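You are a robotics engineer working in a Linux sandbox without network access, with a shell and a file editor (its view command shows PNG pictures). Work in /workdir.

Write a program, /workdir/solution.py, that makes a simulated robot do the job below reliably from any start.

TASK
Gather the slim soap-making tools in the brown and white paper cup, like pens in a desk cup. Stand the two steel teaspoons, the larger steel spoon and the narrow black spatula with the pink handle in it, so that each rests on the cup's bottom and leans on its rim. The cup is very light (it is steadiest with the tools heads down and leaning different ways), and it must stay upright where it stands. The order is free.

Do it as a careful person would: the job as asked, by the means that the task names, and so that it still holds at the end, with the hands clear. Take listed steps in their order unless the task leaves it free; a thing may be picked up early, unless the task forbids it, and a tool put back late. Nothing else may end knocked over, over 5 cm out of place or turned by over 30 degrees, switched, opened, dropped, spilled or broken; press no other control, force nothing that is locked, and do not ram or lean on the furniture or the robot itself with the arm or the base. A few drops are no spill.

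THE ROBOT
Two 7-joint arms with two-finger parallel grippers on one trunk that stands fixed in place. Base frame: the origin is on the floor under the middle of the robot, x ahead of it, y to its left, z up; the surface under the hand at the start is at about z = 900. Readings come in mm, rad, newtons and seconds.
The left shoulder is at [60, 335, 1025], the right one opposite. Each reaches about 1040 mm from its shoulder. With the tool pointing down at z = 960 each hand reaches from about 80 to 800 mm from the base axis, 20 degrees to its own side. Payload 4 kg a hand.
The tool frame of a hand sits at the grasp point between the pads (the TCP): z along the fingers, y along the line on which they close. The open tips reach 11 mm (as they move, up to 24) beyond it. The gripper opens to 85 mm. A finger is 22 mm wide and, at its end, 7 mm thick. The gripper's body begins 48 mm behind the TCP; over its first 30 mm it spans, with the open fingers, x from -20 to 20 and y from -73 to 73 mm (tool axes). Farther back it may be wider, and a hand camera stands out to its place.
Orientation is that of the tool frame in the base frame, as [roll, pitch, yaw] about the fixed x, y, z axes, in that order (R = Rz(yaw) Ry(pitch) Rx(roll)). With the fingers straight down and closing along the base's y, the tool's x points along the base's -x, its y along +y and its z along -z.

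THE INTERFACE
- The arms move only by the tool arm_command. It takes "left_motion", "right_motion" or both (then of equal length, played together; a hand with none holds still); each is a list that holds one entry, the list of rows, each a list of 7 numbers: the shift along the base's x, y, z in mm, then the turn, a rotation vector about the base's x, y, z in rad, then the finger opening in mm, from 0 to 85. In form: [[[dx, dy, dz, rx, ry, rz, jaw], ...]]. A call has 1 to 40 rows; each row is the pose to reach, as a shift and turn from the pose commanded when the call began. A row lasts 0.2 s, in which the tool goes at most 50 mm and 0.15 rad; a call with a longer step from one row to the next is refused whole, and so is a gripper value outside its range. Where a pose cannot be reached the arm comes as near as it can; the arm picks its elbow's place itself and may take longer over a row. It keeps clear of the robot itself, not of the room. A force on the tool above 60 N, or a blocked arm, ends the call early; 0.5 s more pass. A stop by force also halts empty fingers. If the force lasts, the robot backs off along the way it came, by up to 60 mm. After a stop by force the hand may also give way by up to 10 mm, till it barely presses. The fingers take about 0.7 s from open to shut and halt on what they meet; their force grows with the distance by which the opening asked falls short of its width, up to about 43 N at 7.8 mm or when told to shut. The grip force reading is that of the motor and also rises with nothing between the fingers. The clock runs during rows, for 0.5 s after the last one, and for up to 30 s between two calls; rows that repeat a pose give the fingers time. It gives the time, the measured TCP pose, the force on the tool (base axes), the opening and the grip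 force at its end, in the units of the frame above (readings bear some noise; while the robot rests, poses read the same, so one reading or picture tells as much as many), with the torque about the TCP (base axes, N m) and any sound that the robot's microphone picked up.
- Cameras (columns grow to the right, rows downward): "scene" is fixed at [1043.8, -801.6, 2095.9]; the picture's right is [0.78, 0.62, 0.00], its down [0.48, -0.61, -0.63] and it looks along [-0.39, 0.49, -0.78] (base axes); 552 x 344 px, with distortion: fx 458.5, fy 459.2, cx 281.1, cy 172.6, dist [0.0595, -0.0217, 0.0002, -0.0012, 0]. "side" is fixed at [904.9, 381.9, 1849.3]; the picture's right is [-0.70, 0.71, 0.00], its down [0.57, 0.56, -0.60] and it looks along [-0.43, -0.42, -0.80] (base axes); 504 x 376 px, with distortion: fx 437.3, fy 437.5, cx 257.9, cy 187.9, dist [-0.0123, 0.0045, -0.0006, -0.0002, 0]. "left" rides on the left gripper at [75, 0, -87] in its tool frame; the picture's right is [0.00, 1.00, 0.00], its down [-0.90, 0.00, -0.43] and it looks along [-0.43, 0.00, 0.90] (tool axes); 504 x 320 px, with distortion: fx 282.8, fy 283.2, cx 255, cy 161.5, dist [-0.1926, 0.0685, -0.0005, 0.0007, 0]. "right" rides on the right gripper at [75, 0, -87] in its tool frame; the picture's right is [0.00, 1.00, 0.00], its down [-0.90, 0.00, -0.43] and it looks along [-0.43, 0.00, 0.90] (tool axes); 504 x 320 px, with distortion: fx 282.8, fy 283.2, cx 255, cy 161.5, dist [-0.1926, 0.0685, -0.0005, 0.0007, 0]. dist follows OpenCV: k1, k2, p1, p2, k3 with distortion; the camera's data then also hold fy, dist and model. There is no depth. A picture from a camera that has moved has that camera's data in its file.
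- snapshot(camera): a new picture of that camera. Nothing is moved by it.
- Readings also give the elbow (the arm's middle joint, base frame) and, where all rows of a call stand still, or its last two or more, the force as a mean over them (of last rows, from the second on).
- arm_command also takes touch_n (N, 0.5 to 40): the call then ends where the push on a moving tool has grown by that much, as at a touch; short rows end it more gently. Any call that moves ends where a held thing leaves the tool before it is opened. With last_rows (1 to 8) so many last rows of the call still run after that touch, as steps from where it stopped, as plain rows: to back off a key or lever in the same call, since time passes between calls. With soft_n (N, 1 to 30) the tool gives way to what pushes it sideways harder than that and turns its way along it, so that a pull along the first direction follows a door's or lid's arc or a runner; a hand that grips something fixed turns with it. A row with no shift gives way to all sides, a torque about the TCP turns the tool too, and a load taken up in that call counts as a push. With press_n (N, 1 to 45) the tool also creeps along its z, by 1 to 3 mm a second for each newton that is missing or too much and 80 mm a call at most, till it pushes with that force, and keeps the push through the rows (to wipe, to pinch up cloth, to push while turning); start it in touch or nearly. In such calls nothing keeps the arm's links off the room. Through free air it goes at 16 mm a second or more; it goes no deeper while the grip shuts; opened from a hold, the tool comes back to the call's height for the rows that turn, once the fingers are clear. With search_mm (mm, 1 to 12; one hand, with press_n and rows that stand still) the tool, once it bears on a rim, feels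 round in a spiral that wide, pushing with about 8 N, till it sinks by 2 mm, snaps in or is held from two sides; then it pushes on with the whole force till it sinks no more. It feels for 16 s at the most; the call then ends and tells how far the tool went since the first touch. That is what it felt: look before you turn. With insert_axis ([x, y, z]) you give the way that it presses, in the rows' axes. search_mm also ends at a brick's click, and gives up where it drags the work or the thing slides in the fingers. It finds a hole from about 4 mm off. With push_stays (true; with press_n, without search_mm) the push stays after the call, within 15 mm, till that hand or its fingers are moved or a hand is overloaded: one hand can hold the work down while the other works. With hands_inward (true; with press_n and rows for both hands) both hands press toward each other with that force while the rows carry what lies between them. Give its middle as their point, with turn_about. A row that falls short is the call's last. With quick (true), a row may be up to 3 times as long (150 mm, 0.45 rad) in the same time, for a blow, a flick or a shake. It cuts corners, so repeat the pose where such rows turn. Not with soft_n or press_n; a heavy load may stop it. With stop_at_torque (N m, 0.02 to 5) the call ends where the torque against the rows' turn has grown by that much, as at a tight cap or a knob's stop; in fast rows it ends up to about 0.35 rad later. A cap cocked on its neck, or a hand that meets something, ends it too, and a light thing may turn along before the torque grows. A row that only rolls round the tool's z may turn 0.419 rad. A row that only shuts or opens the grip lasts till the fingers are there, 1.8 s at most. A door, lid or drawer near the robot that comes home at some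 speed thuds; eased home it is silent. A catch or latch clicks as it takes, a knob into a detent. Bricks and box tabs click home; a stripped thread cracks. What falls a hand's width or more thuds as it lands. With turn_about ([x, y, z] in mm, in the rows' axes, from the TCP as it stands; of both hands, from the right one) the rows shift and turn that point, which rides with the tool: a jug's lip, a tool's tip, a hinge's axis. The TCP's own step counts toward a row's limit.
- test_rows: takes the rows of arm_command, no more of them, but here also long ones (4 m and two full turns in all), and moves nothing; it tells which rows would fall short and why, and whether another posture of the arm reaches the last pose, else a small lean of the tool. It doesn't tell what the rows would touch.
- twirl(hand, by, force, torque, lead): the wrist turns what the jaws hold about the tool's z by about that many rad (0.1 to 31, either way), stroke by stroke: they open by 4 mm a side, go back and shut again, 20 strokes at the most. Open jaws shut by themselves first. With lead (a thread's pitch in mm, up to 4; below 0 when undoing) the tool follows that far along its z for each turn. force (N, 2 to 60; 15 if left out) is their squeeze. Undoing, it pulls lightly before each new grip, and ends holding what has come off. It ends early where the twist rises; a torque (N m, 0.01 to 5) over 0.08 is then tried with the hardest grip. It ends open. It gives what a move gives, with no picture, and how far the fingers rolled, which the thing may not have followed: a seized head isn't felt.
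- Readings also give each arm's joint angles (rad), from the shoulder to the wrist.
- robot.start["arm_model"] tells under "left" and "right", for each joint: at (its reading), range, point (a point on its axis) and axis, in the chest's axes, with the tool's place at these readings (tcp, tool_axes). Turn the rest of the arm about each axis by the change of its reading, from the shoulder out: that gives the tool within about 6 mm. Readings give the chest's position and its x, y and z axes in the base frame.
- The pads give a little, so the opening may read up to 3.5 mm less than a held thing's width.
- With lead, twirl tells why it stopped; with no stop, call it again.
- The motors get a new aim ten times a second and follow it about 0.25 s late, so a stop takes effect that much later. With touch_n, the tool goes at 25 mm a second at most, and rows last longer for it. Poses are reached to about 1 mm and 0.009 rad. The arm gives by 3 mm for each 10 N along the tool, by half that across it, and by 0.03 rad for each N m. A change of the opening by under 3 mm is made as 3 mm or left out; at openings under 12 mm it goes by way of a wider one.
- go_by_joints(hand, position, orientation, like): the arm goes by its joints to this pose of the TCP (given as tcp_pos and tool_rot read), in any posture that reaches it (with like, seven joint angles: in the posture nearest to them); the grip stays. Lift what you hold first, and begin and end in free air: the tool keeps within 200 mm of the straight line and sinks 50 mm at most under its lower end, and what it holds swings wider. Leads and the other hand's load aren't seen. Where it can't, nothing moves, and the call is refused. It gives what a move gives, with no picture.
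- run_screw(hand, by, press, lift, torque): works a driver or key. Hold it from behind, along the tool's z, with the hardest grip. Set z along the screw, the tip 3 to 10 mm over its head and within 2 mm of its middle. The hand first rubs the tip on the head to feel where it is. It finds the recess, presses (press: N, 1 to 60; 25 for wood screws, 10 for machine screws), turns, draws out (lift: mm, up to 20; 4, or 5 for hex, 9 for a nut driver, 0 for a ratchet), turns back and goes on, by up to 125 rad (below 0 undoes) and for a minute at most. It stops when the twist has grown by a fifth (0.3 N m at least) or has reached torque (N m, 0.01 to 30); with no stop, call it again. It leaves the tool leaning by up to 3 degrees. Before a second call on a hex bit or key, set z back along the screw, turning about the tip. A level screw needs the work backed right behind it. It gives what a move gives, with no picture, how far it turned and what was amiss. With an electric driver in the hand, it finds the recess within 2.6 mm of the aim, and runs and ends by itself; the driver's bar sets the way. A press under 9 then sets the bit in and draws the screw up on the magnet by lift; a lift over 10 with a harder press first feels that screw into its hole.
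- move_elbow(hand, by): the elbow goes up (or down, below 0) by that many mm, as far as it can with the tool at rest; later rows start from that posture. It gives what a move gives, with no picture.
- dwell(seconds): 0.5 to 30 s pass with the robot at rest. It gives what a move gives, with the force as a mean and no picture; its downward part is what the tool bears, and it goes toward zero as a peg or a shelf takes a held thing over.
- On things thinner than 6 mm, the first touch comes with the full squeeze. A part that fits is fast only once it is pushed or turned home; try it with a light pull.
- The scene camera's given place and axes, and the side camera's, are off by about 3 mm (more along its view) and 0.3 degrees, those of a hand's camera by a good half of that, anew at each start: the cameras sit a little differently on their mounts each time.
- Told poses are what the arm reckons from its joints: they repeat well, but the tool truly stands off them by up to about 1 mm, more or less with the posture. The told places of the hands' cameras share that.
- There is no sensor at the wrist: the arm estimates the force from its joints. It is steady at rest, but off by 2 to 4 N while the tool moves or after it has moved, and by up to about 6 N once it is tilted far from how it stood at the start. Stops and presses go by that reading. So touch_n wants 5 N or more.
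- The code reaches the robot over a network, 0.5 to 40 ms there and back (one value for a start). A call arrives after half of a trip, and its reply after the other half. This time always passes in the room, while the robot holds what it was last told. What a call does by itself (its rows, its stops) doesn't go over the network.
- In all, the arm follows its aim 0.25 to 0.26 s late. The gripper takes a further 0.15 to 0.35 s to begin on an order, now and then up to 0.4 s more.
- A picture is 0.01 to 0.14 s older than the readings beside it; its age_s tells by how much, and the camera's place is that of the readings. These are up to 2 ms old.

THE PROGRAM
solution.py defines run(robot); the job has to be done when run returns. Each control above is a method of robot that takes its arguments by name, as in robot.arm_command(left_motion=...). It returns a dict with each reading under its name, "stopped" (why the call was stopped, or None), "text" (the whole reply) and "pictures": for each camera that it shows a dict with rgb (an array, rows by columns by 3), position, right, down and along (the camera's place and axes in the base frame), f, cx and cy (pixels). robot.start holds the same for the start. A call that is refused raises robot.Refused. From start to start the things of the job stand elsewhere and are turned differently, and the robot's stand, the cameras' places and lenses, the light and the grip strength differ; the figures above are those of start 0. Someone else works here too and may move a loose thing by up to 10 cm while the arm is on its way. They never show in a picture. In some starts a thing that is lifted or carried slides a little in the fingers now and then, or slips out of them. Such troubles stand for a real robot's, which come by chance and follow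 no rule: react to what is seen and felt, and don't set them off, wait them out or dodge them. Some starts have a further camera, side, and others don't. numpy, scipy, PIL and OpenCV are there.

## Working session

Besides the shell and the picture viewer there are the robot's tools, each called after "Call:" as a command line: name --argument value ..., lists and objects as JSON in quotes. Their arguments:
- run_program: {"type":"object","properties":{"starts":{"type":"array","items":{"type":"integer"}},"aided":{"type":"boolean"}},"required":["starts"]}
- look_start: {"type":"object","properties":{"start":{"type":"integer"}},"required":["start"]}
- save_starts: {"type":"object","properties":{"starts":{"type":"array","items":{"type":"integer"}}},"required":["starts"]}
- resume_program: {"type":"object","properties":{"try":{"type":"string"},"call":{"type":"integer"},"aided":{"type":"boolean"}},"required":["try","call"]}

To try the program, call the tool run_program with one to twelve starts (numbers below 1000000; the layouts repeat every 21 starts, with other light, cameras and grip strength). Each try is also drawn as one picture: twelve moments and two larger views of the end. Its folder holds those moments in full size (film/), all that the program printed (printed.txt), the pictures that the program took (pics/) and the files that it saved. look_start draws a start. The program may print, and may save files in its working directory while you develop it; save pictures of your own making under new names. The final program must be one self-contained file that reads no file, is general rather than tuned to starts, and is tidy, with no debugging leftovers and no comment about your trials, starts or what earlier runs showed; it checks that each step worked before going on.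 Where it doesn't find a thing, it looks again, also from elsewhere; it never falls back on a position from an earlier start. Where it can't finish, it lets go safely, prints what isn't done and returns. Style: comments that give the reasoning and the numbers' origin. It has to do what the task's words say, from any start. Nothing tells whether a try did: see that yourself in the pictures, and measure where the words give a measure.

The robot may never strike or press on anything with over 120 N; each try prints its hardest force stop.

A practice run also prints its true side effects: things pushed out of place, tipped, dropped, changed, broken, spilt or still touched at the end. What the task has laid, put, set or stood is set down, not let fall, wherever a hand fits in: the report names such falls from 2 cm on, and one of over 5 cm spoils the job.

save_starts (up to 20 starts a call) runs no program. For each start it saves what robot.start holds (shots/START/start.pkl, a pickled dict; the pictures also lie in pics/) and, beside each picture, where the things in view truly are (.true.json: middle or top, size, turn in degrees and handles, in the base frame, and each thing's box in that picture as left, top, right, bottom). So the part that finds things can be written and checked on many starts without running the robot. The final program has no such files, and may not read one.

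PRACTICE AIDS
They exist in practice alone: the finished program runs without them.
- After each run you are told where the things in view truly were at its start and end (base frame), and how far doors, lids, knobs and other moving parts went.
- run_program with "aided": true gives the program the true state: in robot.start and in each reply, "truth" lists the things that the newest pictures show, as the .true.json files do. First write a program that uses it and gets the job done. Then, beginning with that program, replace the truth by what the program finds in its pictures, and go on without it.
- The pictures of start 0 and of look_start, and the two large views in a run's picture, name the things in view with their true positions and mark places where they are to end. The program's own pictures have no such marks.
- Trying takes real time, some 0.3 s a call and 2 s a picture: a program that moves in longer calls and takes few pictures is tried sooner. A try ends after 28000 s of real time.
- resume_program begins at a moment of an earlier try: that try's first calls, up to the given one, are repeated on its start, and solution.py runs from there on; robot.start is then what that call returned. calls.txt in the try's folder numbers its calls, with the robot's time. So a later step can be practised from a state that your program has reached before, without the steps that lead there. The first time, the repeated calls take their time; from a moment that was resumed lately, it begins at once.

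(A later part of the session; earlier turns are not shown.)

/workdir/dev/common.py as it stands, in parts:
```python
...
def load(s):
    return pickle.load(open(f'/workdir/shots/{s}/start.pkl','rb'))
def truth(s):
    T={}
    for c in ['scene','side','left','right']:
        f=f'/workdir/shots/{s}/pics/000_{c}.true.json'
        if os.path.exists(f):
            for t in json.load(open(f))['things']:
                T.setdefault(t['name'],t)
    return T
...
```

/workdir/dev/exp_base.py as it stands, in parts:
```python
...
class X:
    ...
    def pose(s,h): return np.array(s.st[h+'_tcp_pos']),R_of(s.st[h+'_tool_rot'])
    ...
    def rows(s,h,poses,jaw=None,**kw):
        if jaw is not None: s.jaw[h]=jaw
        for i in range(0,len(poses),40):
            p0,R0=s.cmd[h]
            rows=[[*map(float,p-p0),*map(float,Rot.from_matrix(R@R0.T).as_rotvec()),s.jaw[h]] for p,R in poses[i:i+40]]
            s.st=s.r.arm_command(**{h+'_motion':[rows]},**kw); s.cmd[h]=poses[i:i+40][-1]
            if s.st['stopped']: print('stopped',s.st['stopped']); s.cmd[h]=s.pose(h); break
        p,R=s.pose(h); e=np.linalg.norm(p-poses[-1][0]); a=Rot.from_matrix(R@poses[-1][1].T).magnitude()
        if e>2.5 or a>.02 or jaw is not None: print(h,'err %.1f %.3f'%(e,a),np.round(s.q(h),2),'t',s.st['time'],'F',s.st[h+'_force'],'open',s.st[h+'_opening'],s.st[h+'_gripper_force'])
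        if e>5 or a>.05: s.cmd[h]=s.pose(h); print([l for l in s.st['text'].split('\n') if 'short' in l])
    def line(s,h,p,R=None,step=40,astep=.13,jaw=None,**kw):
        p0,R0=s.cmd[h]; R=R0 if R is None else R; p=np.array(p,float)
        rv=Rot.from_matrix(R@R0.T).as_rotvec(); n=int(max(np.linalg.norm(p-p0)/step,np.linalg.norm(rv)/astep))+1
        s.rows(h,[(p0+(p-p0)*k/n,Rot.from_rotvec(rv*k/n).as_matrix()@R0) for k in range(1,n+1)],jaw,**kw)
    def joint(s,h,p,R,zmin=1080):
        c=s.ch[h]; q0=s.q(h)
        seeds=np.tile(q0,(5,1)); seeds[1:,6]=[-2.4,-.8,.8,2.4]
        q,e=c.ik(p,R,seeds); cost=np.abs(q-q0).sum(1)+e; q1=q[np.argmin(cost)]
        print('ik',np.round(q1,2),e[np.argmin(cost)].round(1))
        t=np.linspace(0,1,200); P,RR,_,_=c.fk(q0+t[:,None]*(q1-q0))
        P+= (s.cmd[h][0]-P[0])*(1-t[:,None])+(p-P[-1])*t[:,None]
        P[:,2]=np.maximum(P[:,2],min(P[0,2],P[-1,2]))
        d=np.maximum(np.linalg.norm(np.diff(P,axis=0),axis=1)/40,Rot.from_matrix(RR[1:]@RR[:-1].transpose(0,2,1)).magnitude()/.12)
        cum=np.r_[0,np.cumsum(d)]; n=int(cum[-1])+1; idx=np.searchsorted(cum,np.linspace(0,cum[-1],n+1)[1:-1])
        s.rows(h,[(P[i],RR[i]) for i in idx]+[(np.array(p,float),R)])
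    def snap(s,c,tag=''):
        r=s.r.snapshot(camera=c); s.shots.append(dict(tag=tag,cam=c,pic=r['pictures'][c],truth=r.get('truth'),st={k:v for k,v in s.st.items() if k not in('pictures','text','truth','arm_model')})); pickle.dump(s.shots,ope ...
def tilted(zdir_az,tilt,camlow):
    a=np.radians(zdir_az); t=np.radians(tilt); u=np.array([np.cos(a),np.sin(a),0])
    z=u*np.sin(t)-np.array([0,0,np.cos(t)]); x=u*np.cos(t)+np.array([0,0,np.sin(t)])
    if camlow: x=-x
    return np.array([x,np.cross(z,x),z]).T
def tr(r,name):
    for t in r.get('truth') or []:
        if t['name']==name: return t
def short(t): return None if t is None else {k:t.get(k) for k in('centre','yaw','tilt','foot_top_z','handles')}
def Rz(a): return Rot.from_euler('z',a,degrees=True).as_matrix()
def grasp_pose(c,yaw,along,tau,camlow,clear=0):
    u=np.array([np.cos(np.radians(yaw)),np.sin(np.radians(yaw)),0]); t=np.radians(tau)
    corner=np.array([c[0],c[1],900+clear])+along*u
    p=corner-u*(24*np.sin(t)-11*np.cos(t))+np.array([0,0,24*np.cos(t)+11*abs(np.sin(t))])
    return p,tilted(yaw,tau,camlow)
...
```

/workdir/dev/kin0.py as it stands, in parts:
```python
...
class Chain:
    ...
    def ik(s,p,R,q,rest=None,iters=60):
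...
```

View /workdir/dev/m.png

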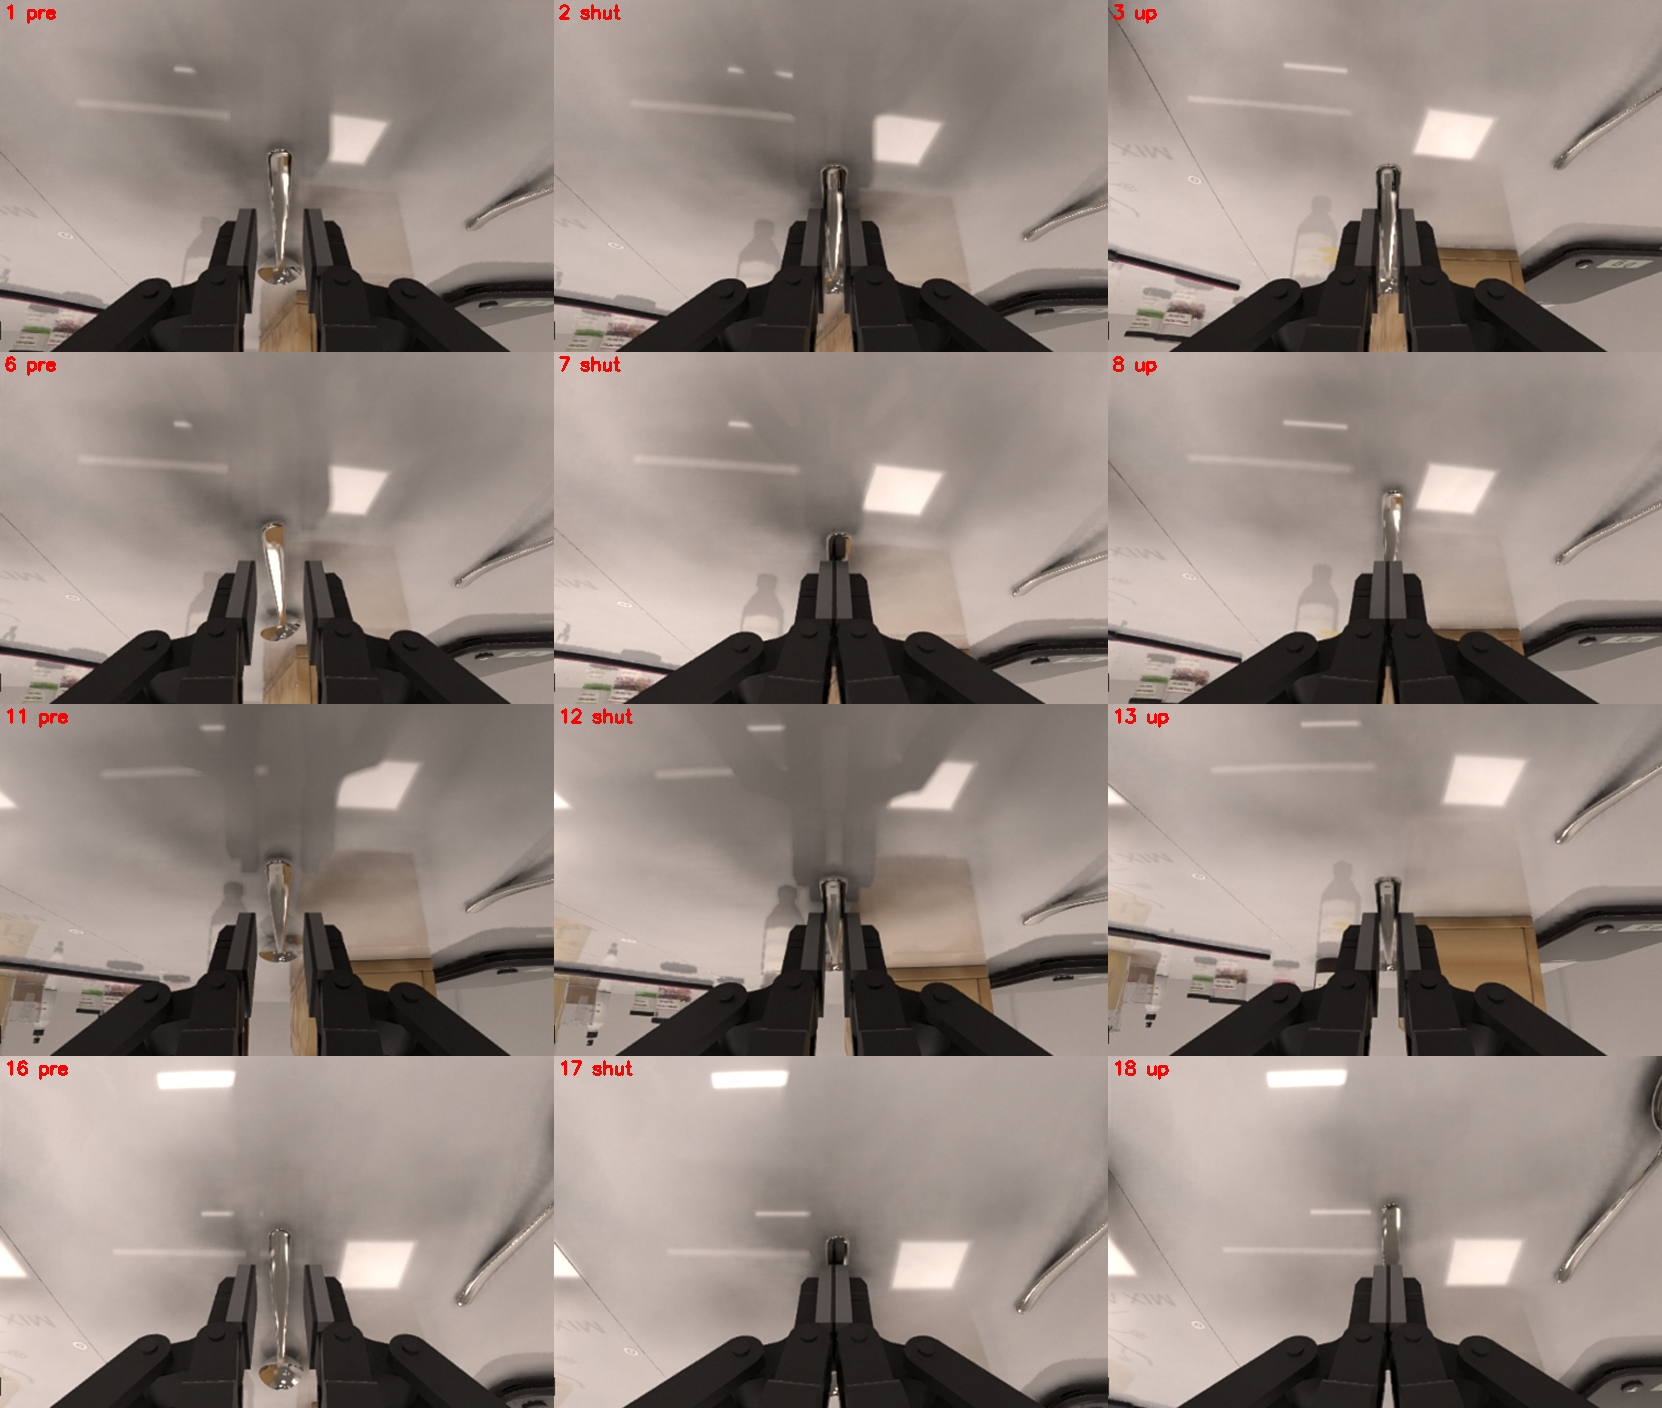

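```bash
cd /workdir/dev; cat >> exp_base.py <<'E'
SP_X=np.array([-70,-55,-45,-30,-15,0,15,22,28]); SP_Z=np.array([1.5,1,2,5,8.2,11,13.2,13,11.])
def frame(a,b):
    a=a/np.linalg.norm(a); b=b-a*(a@b); b/=np.linalg.norm(b); return np.array([a,b,np.cross(a,b)]).T
def dirv(az): return np.array([np.cos(np.radians(az)),np.sin(np.radians(az)),0])
def place_pose(kind,cup,foot,phi,psi,gap,lift,back=False):
    k={'tea':1,'spoon':1.35}.get(kind)
    F=np.array([cup[0]+foot[0],cup[1]+foot[1],905+lift]); Q=np.array([cup[0],cup[1],1011])+dirv(phi)*(41.5-gap)
    tip=np.array([70*k,0,10.5*k]) if k else np.array([117.5,0,2.5])
    al=tip[0]-np.linalg.norm(Q-F)
    c=np.array([al,0,(np.interp(al/k,SP_X,SP_Z)-1)*k if k else (8 if back else 0)])
    R=frame(Q-F,dirv(psi))@frame(c-tip,np.array([0,0,-1.])).T
    return F-R@tip,R
def pick_place(x,h,name,kind,tau,along,foot,phi,psi,gap,lift=1.5,back=False,camlow=False):
    def T(n):
        for c in('side','scene'):
            t=tr(x.snap(c,'truth'),n)
            if t: return t
    t=T(name); cup=T('used paper cup')['centre']; yaw=t['yaw']+(180 if kind=='spat' else 0)
    print('====',name,short(t),cup)
    p,R=grasp_pose(t['centre'],yaw,along,tau,camlow,0.8)
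    Rt=Rz(yaw); pt=np.array([*t['centre'][:2],900.]); Gp,GR=Rt.T@(p-pt),Rt.T@R
    x.line(h,np.r_[x.cmd[h][0][:2],1150])
    x.joint(h,p+[0,0,180],R); x.line(h,p+[0,0,40],jaw=26); x.snap(h,'pre')
    x.line(h,p,step=12); x.rows(h,[x.cmd[h]]*2,jaw=0); x.snap(h,'shut')
    x.line(h,p+[0,0,200],step=25); x.snap(h,'up')
    pp,Rp=place_pose(kind,cup,foot,phi,psi,gap,lift,back); p1,R1=pp+Rp@Gp,Rp@GR
    x.joint(h,p1+[0,0,130],R1); print(short(tr(x.snap(h,'over'),name)))
    x.line(h,p1+[0,0,20],step=20); x.line(h,p1,step=6); print('want',(pp+Rp@[0,0,7]).round(1)); print(short(T(name)))
    x.rows(h,[x.cmd[h]]*4,jaw=float(x.st[h+'_opening'])+7); x.snap(h,'released')
    x.line(h,p1-R1[:,2]*35,step=10); x.line(h,p1-R1[:,2]*60+[0,0,80])
    r=x.snap(h,'after')
    for n in('mica spoon','teaspoon','spoon','silicone spatula','used paper cup'):
        t=tr(r,n)
        if t and np.hypot(*np.subtract(t['centre'],cup)[:2])<70: print('   ',n,np.subtract(t['centre'],[cup[0],cup[1],905]),short(t))
    x.line(h,np.array([cup[0],cup[1],1180.])-dirv(psi)*30,tilted(psi,10,False)); x.snap(h,'top')
    x.joint(h,np.array([400,420 if h=='left' else -420,1200.]),tilted(0,0,True))
E
cat > exp1.py <<'E'
def run(robot):
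    x=X(robot)
    x.joint('right',np.array([400,-420,1200.]),tilted(0,0,True))
    pick_place(x,'left','mica spoon','tea',35,-38,dirv(-55)*13,-55,-55,8)
    pick_place(x,'left','teaspoon','tea',35,-38,dirv(55)*13,55,55,8)
    pick_place(x,'right','spoon','spoon',35,-48,(-12,0),0,0,2)
    pick_place(x,'right','silicone spatula','spat',35,-50,(-20,0),180,0,2,back=True)
    robot.dwell(seconds=10); r=x.snap('side','end')
    for n in('mica spoon','teaspoon','spoon','silicone spatula','used paper cup'): print(n,short(tr(r,n)))
E
sed -i "s/print(h,'err/if e>2.5 or a>.02 or jaw is not None: print(h,'err/" exp_base.py
cat kin0.py exp_base.py exp1.py > ../solution.py
```

```text
(no output)
```

Call:
run_program --starts '[10]' --aided true

```text
start 10: the program crashed; ended at 12 s after 6 calls; force stops 0; side effects: none; picture: runs/007_start10/film.png
truly, at the start (base frame, mm): mica spoon middle [452.0, 221.0, 907.0], turned 148.0 degrees; used cup top [540.0, -69.0, 905.0], turned 81.0 degrees; teaspoon middle [430.0, 42.0, 907.0], turned 102.0 degrees; spoon middle [445.0, -357.0, 909.0], turned 148.0 degrees; silicone spatula middle [616.0, -171.0, 904.0], turned -170.0 degrees; used paper cup middle [540.0, -69.0, 956.0], turned 81.0 degrees
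truly, at the end (base frame, mm): mica spoon middle [452.0, 221.0, 907.0], turned 148.0 degrees; used cup top [540.0, -69.0, 905.0], turned 81.0 degrees; teaspoon middle [430.0, 42.0, 907.0], turned 102.0 degrees; spoon middle [445.0, -357.0, 909.0], turned 148.0 degrees; silicone spatula middle [616.0, -171.0, 904.0], turned -170.0 degrees; used paper cup middle [540.0, -69.0, 956.0], turned 81.0 degrees; nozzle cap middle [654.0, -582.0, 1061.0], turned -70.0 degrees; digital scale tare button middle [644.0, 430.0, 919.0], slid to -0.0 (shut 0.0, open 2.0); titanium dioxide bottle middle [654.0, -582.0, 975.0], turned -70.0 degrees; fragrance bottle cap middle [898.0, 138.0, 1069.0], turned -90.0 degrees; loaf mould liner middle [875.0, 305.0, 968.0], turned -89.0 degrees; digital scale middle [730.0, 485.0, 909.0], turned -90.0 degrees; fragrance bottle middle [898.0, 138.0, 987.0], turned -90.0 degrees; wooden mould box middle [875.0, 305.0, 956.0], turned -89.0 degrees
truly, parts that move: digital scale tare button slides from 0 (shut) to 2 (open) mm: -0 at the start, -0 to -0 on the way, -0 at the end
ik [-1.17  0.54 -1.75  1.23  0.58  1.96  2.77] 0.0
==== mica spoon {'centre': [452.0, 221.0, 907.0], 'yaw': 148.0, 'tilt': 0, 'foot_top_z': [900.0, 914.0], 'handles': [[469.0, 211.0, 907.0]]} [540.0, -69.0, 956.0]
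ik [ 0.41  0.96  0.39  0.08 -0.13  1.99 -2.77] 291.5
Traceback (most recent call last):
  File "solution.py", line 133, in run
    pick_place(x,'left','mica spoon','tea',35,-38,dirv(-55)*13,-55,-55,8)
    ~~~~~~~~~~^^^^^^^^^^^^^^^^^^^^^^^^^^^^^^^^^^^^^^^^^^^^^^^^^^^^^^^^^^^
  File "solution.py", line 116, in pick_place
    x.joint(h,p+[0,0,180],R); x.line(h,p+[0,0,40],jaw=26); x.snap(h,'pre')
    ~~~~~~~^^^^^^^^^^^^^^^^^
  File "solution.py", line 76, in joint
    s.rows(h,[(P[i],RR[i]) for i in idx]+[(np.array(p,float),R)])
    ~~~~~~^^^^^^^^^^^^^^^^^^^^^^^^^^^^^^^^^^^^^^^^^^^^^^^^^^^^^^^
  File "solution.py", line 57, in rows
    s.st=s.r.arm_command(**{h+'_motion':[rows]},**kw); s.cmd[h]=poses[i:i+40][-1]
         ~~~~~~~~~~~~~~~^^^^^^^^^^^^^^^^^^^^^^^^^^^^^
Refused: row 8 steps farther than a row can; nothing moved
```

```bash
cd /workdir/dev; cat > reach.py <<'E'
from common import *
exec(open('kin0.py').read()); exec(open('exp_base.py').read())
def feas(c,P,R):
    n=len(P); best=np.full(n,1e9)
    az=np.arctan2(P[:,1]-c.point[1,1],P[:,0]-60)*c.axis[0,2]
    for j7 in(-2,0,2):
      for sw in (0,):
        q=np.tile([0,.5,0,1.4,0,1.1,j7],(n,1)); q[:,0]=az
        q,e=c.ik(P,R,q,iters=40); best=np.minimum(best,e)
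    return best<1
S=load(0); ch={h:Chain(S,h) for h in('left','right')}
taus=np.arange(-50,51,10)
for s in range(21):
    T=truth(s); out=f'{s:2d} '
    for n,al in(('mica spoon',-38),('teaspoon',-38),('spoon',-48),('silicone spatula',-50)):
        t=T[n]; yaw=t['yaw']+(180 if 'spat' in n else 0)
        PR=[grasp_pose(t['centre'],yaw,al,tau,False) for tau in taus]
        P=np.array([a for a,b in PR]); R=np.array([b for a,b in PR])
        for h in ch:
            f=feas(ch[h],P,R)&feas(ch[h],P+[0,0,60],R); out+=h[0].upper()+(f'[{taus[f].min():3d},{taus[f].max():3d}]' if f.any() else '[   -   ]')
        out+=' | '
    cup=T['used paper cup']['centre']
    az=np.arange(-180,180,10)
    for h in ch:
        P=np.array([[cup[0],cup[1],1025]+dirv(a)*15 for a in az]); R=np.array([tilted(a,40,False) for a in az])
        f=feas(ch[h],P,R)&feas(ch[h],P+[0,0,120],R); out+=h[0].upper()+(f'[{az[f].min():4d},{az[f].max():4d}]' if f.any() else '[    -    ]')
    print(out,cup[:2])
E
time python3 reach.py
```

```text
 0 L[-40, 20]R[-50,-30] | L[-20, 50]R[ 10, 50] | L[   -   ]R[-50, 50] | L[   -   ]R[-50,-40] | L[-140,  60]R[ -60, 140] [483.0, 6.0]
 1 L[-50, 50]R[-50,-40] | L[-50, 50]R[-30, 50] | L[-10, 50]R[-10, 50] | L[-50,-50]R[-50,-50] | L[-100,  70]R[   0,  80] [646.0, 147.0]
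 2 L[-40, 50]R[-50,-10] | L[-50,  0]R[-50, 50] | L[-50,-20]R[-50, 50] | L[ 30, 50]R[-10, 50] | L[ -70,  20]R[   0,  60] [751.0, 51.0]
 3 L[  0, 50]R[  0, 50] | L[-10, 50]R[ 10, 50] | L[-50,-30]R[-50, 10] | L[ 30, 50]R[-20, 50] | L[    -    ]R[    -    ] [886.0, 0.0]
 4 L[-50, 20]R[-50,-30] | L[-50, 10]R[-50, 50] | L[   -   ]R[-50, 30] | L[   -   ]R[-50,-10] | L[ -60,   0]R[ -30,  70] [745.0, -60.0]
 5 L[-30, 40]R[-20, 50] | L[-50, 10]R[-50,  0] | L[-50,-40]R[-50, 20] | L[   -   ]R[-50,-30] | L[-100,  20]R[ -70, 110] [597.0, -102.0]
 6 L[  0, 50]R[ 40, 50] | L[-50, 50]R[ 20, 50] | L[-50, 50]R[-50, 10] | L[ 20, 50]R[  0, 50] | L[-110,  60]R[ -30, 100] [619.0, 70.0]
 7 L[-50, 50]R[-50,  0] | L[-10, 50]R[   -   ] | L[-50, 50]R[-20, 50] | L[   -   ]R[-50, 50] | L[ -60,  10]R[ -20,  70] [750.0, -26.0]
 8 L[-50, 50]R[  0, 50] | L[-40, 40]R[   -   ] | L[-50, 10]R[-40, 50] | L[-50,-50]R[-50,-50] | L[ -90,  50]R[ -10,  80] [675.0, 99.0]
 9 L[-50, 40]R[   -   ] | L[-50, 50]R[-50, 10] | L[-50,-30]R[-50,-20] | L[-50,-50]R[-50, 50] | L[ -60,  30]R[    -    ] [783.0, 165.0]
10 L[-40, 30]R[-50,  0] | L[-50, 30]R[-50, 50] | L[-50,-30]R[-40, 40] | L[ 20, 50]R[-20, 50] | L[-120,  40]R[ -70, 130] [540.0, -69.0]
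11 L[-50, 30]R[-50,-20] | L[-50, 30]R[-50, 30] | L[   -   ]R[-50, 20] | L[-50,-40]R[-50,-10] | L[-110,  50]R[ -40, 110] [607.0, 8.0]
12 L[-40, 50]R[-10, 50] | L[-20, 50]R[-50, 50] | L[-50,-30]R[-50, 30] | L[-50,-30]R[-50,  0] | L[ -70,  40]R[  20,  40] [747.0, 111.0]
13 L[-50, 50]R[-50, 10] | L[-50, 40]R[   -   ] | L[-50,-40]R[-50,  0] | L[   -   ]R[-50, 50] | L[ -80,  50]R[    -    ] [733.0, 170.0]
14 L[-50, 50]R[ 10, 50] | L[-50, 50]R[-20, 50] | L[-30, 50]R[-50, 50] | L[   -   ]R[-10, 50] | L[ -60,  20]R[    -    ] [791.0, 127.0]
15 L[-50,  0]R[   -   ] | L[-50, 50]R[-50, 10] | L[-50,-30]R[-50, 50] | L[   -   ]R[-50, 50] | L[    -    ]R[    -    ] [869.0, -118.0]
16 L[-50, 20]R[   -   ] | L[-40, 30]R[-50, 50] | L[ 30, 50]R[-20, 50] | L[-50,-30]R[-50,-10] | L[    -    ]R[    -    ] [867.0, 15.0]
17 L[-40, 30]R[-50, 20] | L[-50, 10]R[-50,-10] | L[   -   ]R[-40, 20] | L[   -   ]R[-50,-20] | L[ -50, -10]R[ -20,  60] [768.0, -51.0]
18 L[-30, 50]R[ 10, 50] | L[-30, 50]R[-10, 50] | L[ 50, 50]R[-50, 40] | L[   -   ]R[-50, 30] | L[    -    ]R[ -70,  90] [678.0, -232.0]
19 L[-50,  0]R[-50,-40] | L[-40, 30]R[-50,-20] | L[   -   ]R[-50, 10] | L[-20, 50]R[-30, 50] | L[    -    ]R[    -    ] [882.0, -30.0]
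20 L[-50, 20]R[   -   ] | L[-50, 30]R[-50,-30] | L[-50, 10]R[-50, 50] | L[   -   ]R[-50, 50] | L[-110,  40]R[ -50, 110] [614.0, -17.0]
real	0m16.205s
user	0m16.090s
sys	0m0.063s
```

```bash
cd /workdir/dev; cat > exp1.py <<'E'
def feas(c,P,R):
    n=len(P); best=np.full(n,1e9)
    az=np.arctan2(P[:,1]-c.point[1,1],P[:,0]-60)*c.axis[0,2]
    for j7 in(-2,0,2):
        q=np.tile([0,.5,0,1.4,0,1.1,j7],(n,1)); q[:,0]=az
        q,e=c.ik(P,R,q,iters=40); best=np.minimum(best,e)
    return best<1
NAMES=('mica spoon','teaspoon','spoon','silicone spatula','used paper cup')
def run(robot):
    x=X(robot); last={}; held=[None]
    def watch(tag,h):
        for n in NAMES:
            t=tr(x.st,n)
            if not t: continue
            c=np.array(t['centre'])
            if n==held[0]:
                p,R=x.pose(h); print('    ',tag,'t',x.st['time'],'inhand',(R.T@(c-p)).round(0),'tilt',t['tilt'],'yaw',t['yaw'],'open',x.st[h+'_opening'],x.st[h+'_gripper_force'])
            elif n in last and np.linalg.norm(c-last[n])>8: print('  MOVED',n,last[n],c,t['yaw'],'at',tag,'tcp',x.pose(h)[0],'t',x.st['time'])
            last[n]=c
    watch('start','left')
    for h,y in(('left',420),('right',-420)): x.joint(h,np.array([400,y,1200.]),tilted(0,0,True)); x.snap('scene'); watch('park',h)
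    for n,h,al in(('mica spoon','left',-36),('teaspoon','left',-36),('spoon','right',-46),('silicone spatula','right',-45)):
        for att in range(2):
            t=tr(x.snap('side'),n) or tr(x.snap('scene'),n); yaw=t['yaw']+(180 if 'spat' in n else 0)
            taus=np.array([30,20,10,0,-10]); PR=[grasp_pose(t['centre'],yaw,al,tau,False,.8) for tau in taus]
            P=np.array([a for a,b in PR]); R=np.array([b for a,b in PR]); f=feas(x.ch[h],P,R)&feas(x.ch[h],P+[0,0,170],R)
            if not f.any(): break
            i=np.argmax(f); p,R=PR[i]; print('==',n,'tau',taus[i])
            x.joint(h,p+[0,0,170],R); watch('above170',h)
            for z in(120,80,40): x.line(h,p+[0,0,z],jaw=26 if z==120 else None); watch(f'above{z}',h)
            x.snap(h,'pre')
            if np.linalg.norm(last[n]-t['centre'])<5: break
            x.line(h,p+[0,0,170])
        if not f.any(): continue
        x.line(h,p,step=12); watch('down',h); x.rows(h,[x.cmd[h]]*2,jaw=0); held[0]=n; watch('shut',h); x.snap(h,'shut')
        for z in(30,100,170,170,170,100,170,100,30,2):
            x.line(h,p+[0,0,z],step=15); watch(f'z{z}',h)
            if x.st[h+'_opening']<3: break
        x.snap(h,'held')
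        x.rows(h,[x.cmd[h]]*2,jaw=26); x.line(h,p+[0,0,170]); watch('released',h); held[0]=None
        x.joint(h,np.array([400,420 if h=='left' else -420,1200.]),tilted(0,0,True))
E
sed -i "s/ or jaw is not None: print/: print/; s/        print('ik'/        if e[np.argmin(cost)]>1: print('ik'/" exp_base.py
cat kin0.py exp_base.py exp1.py > ../solution.py
```

```text
(no output)
```

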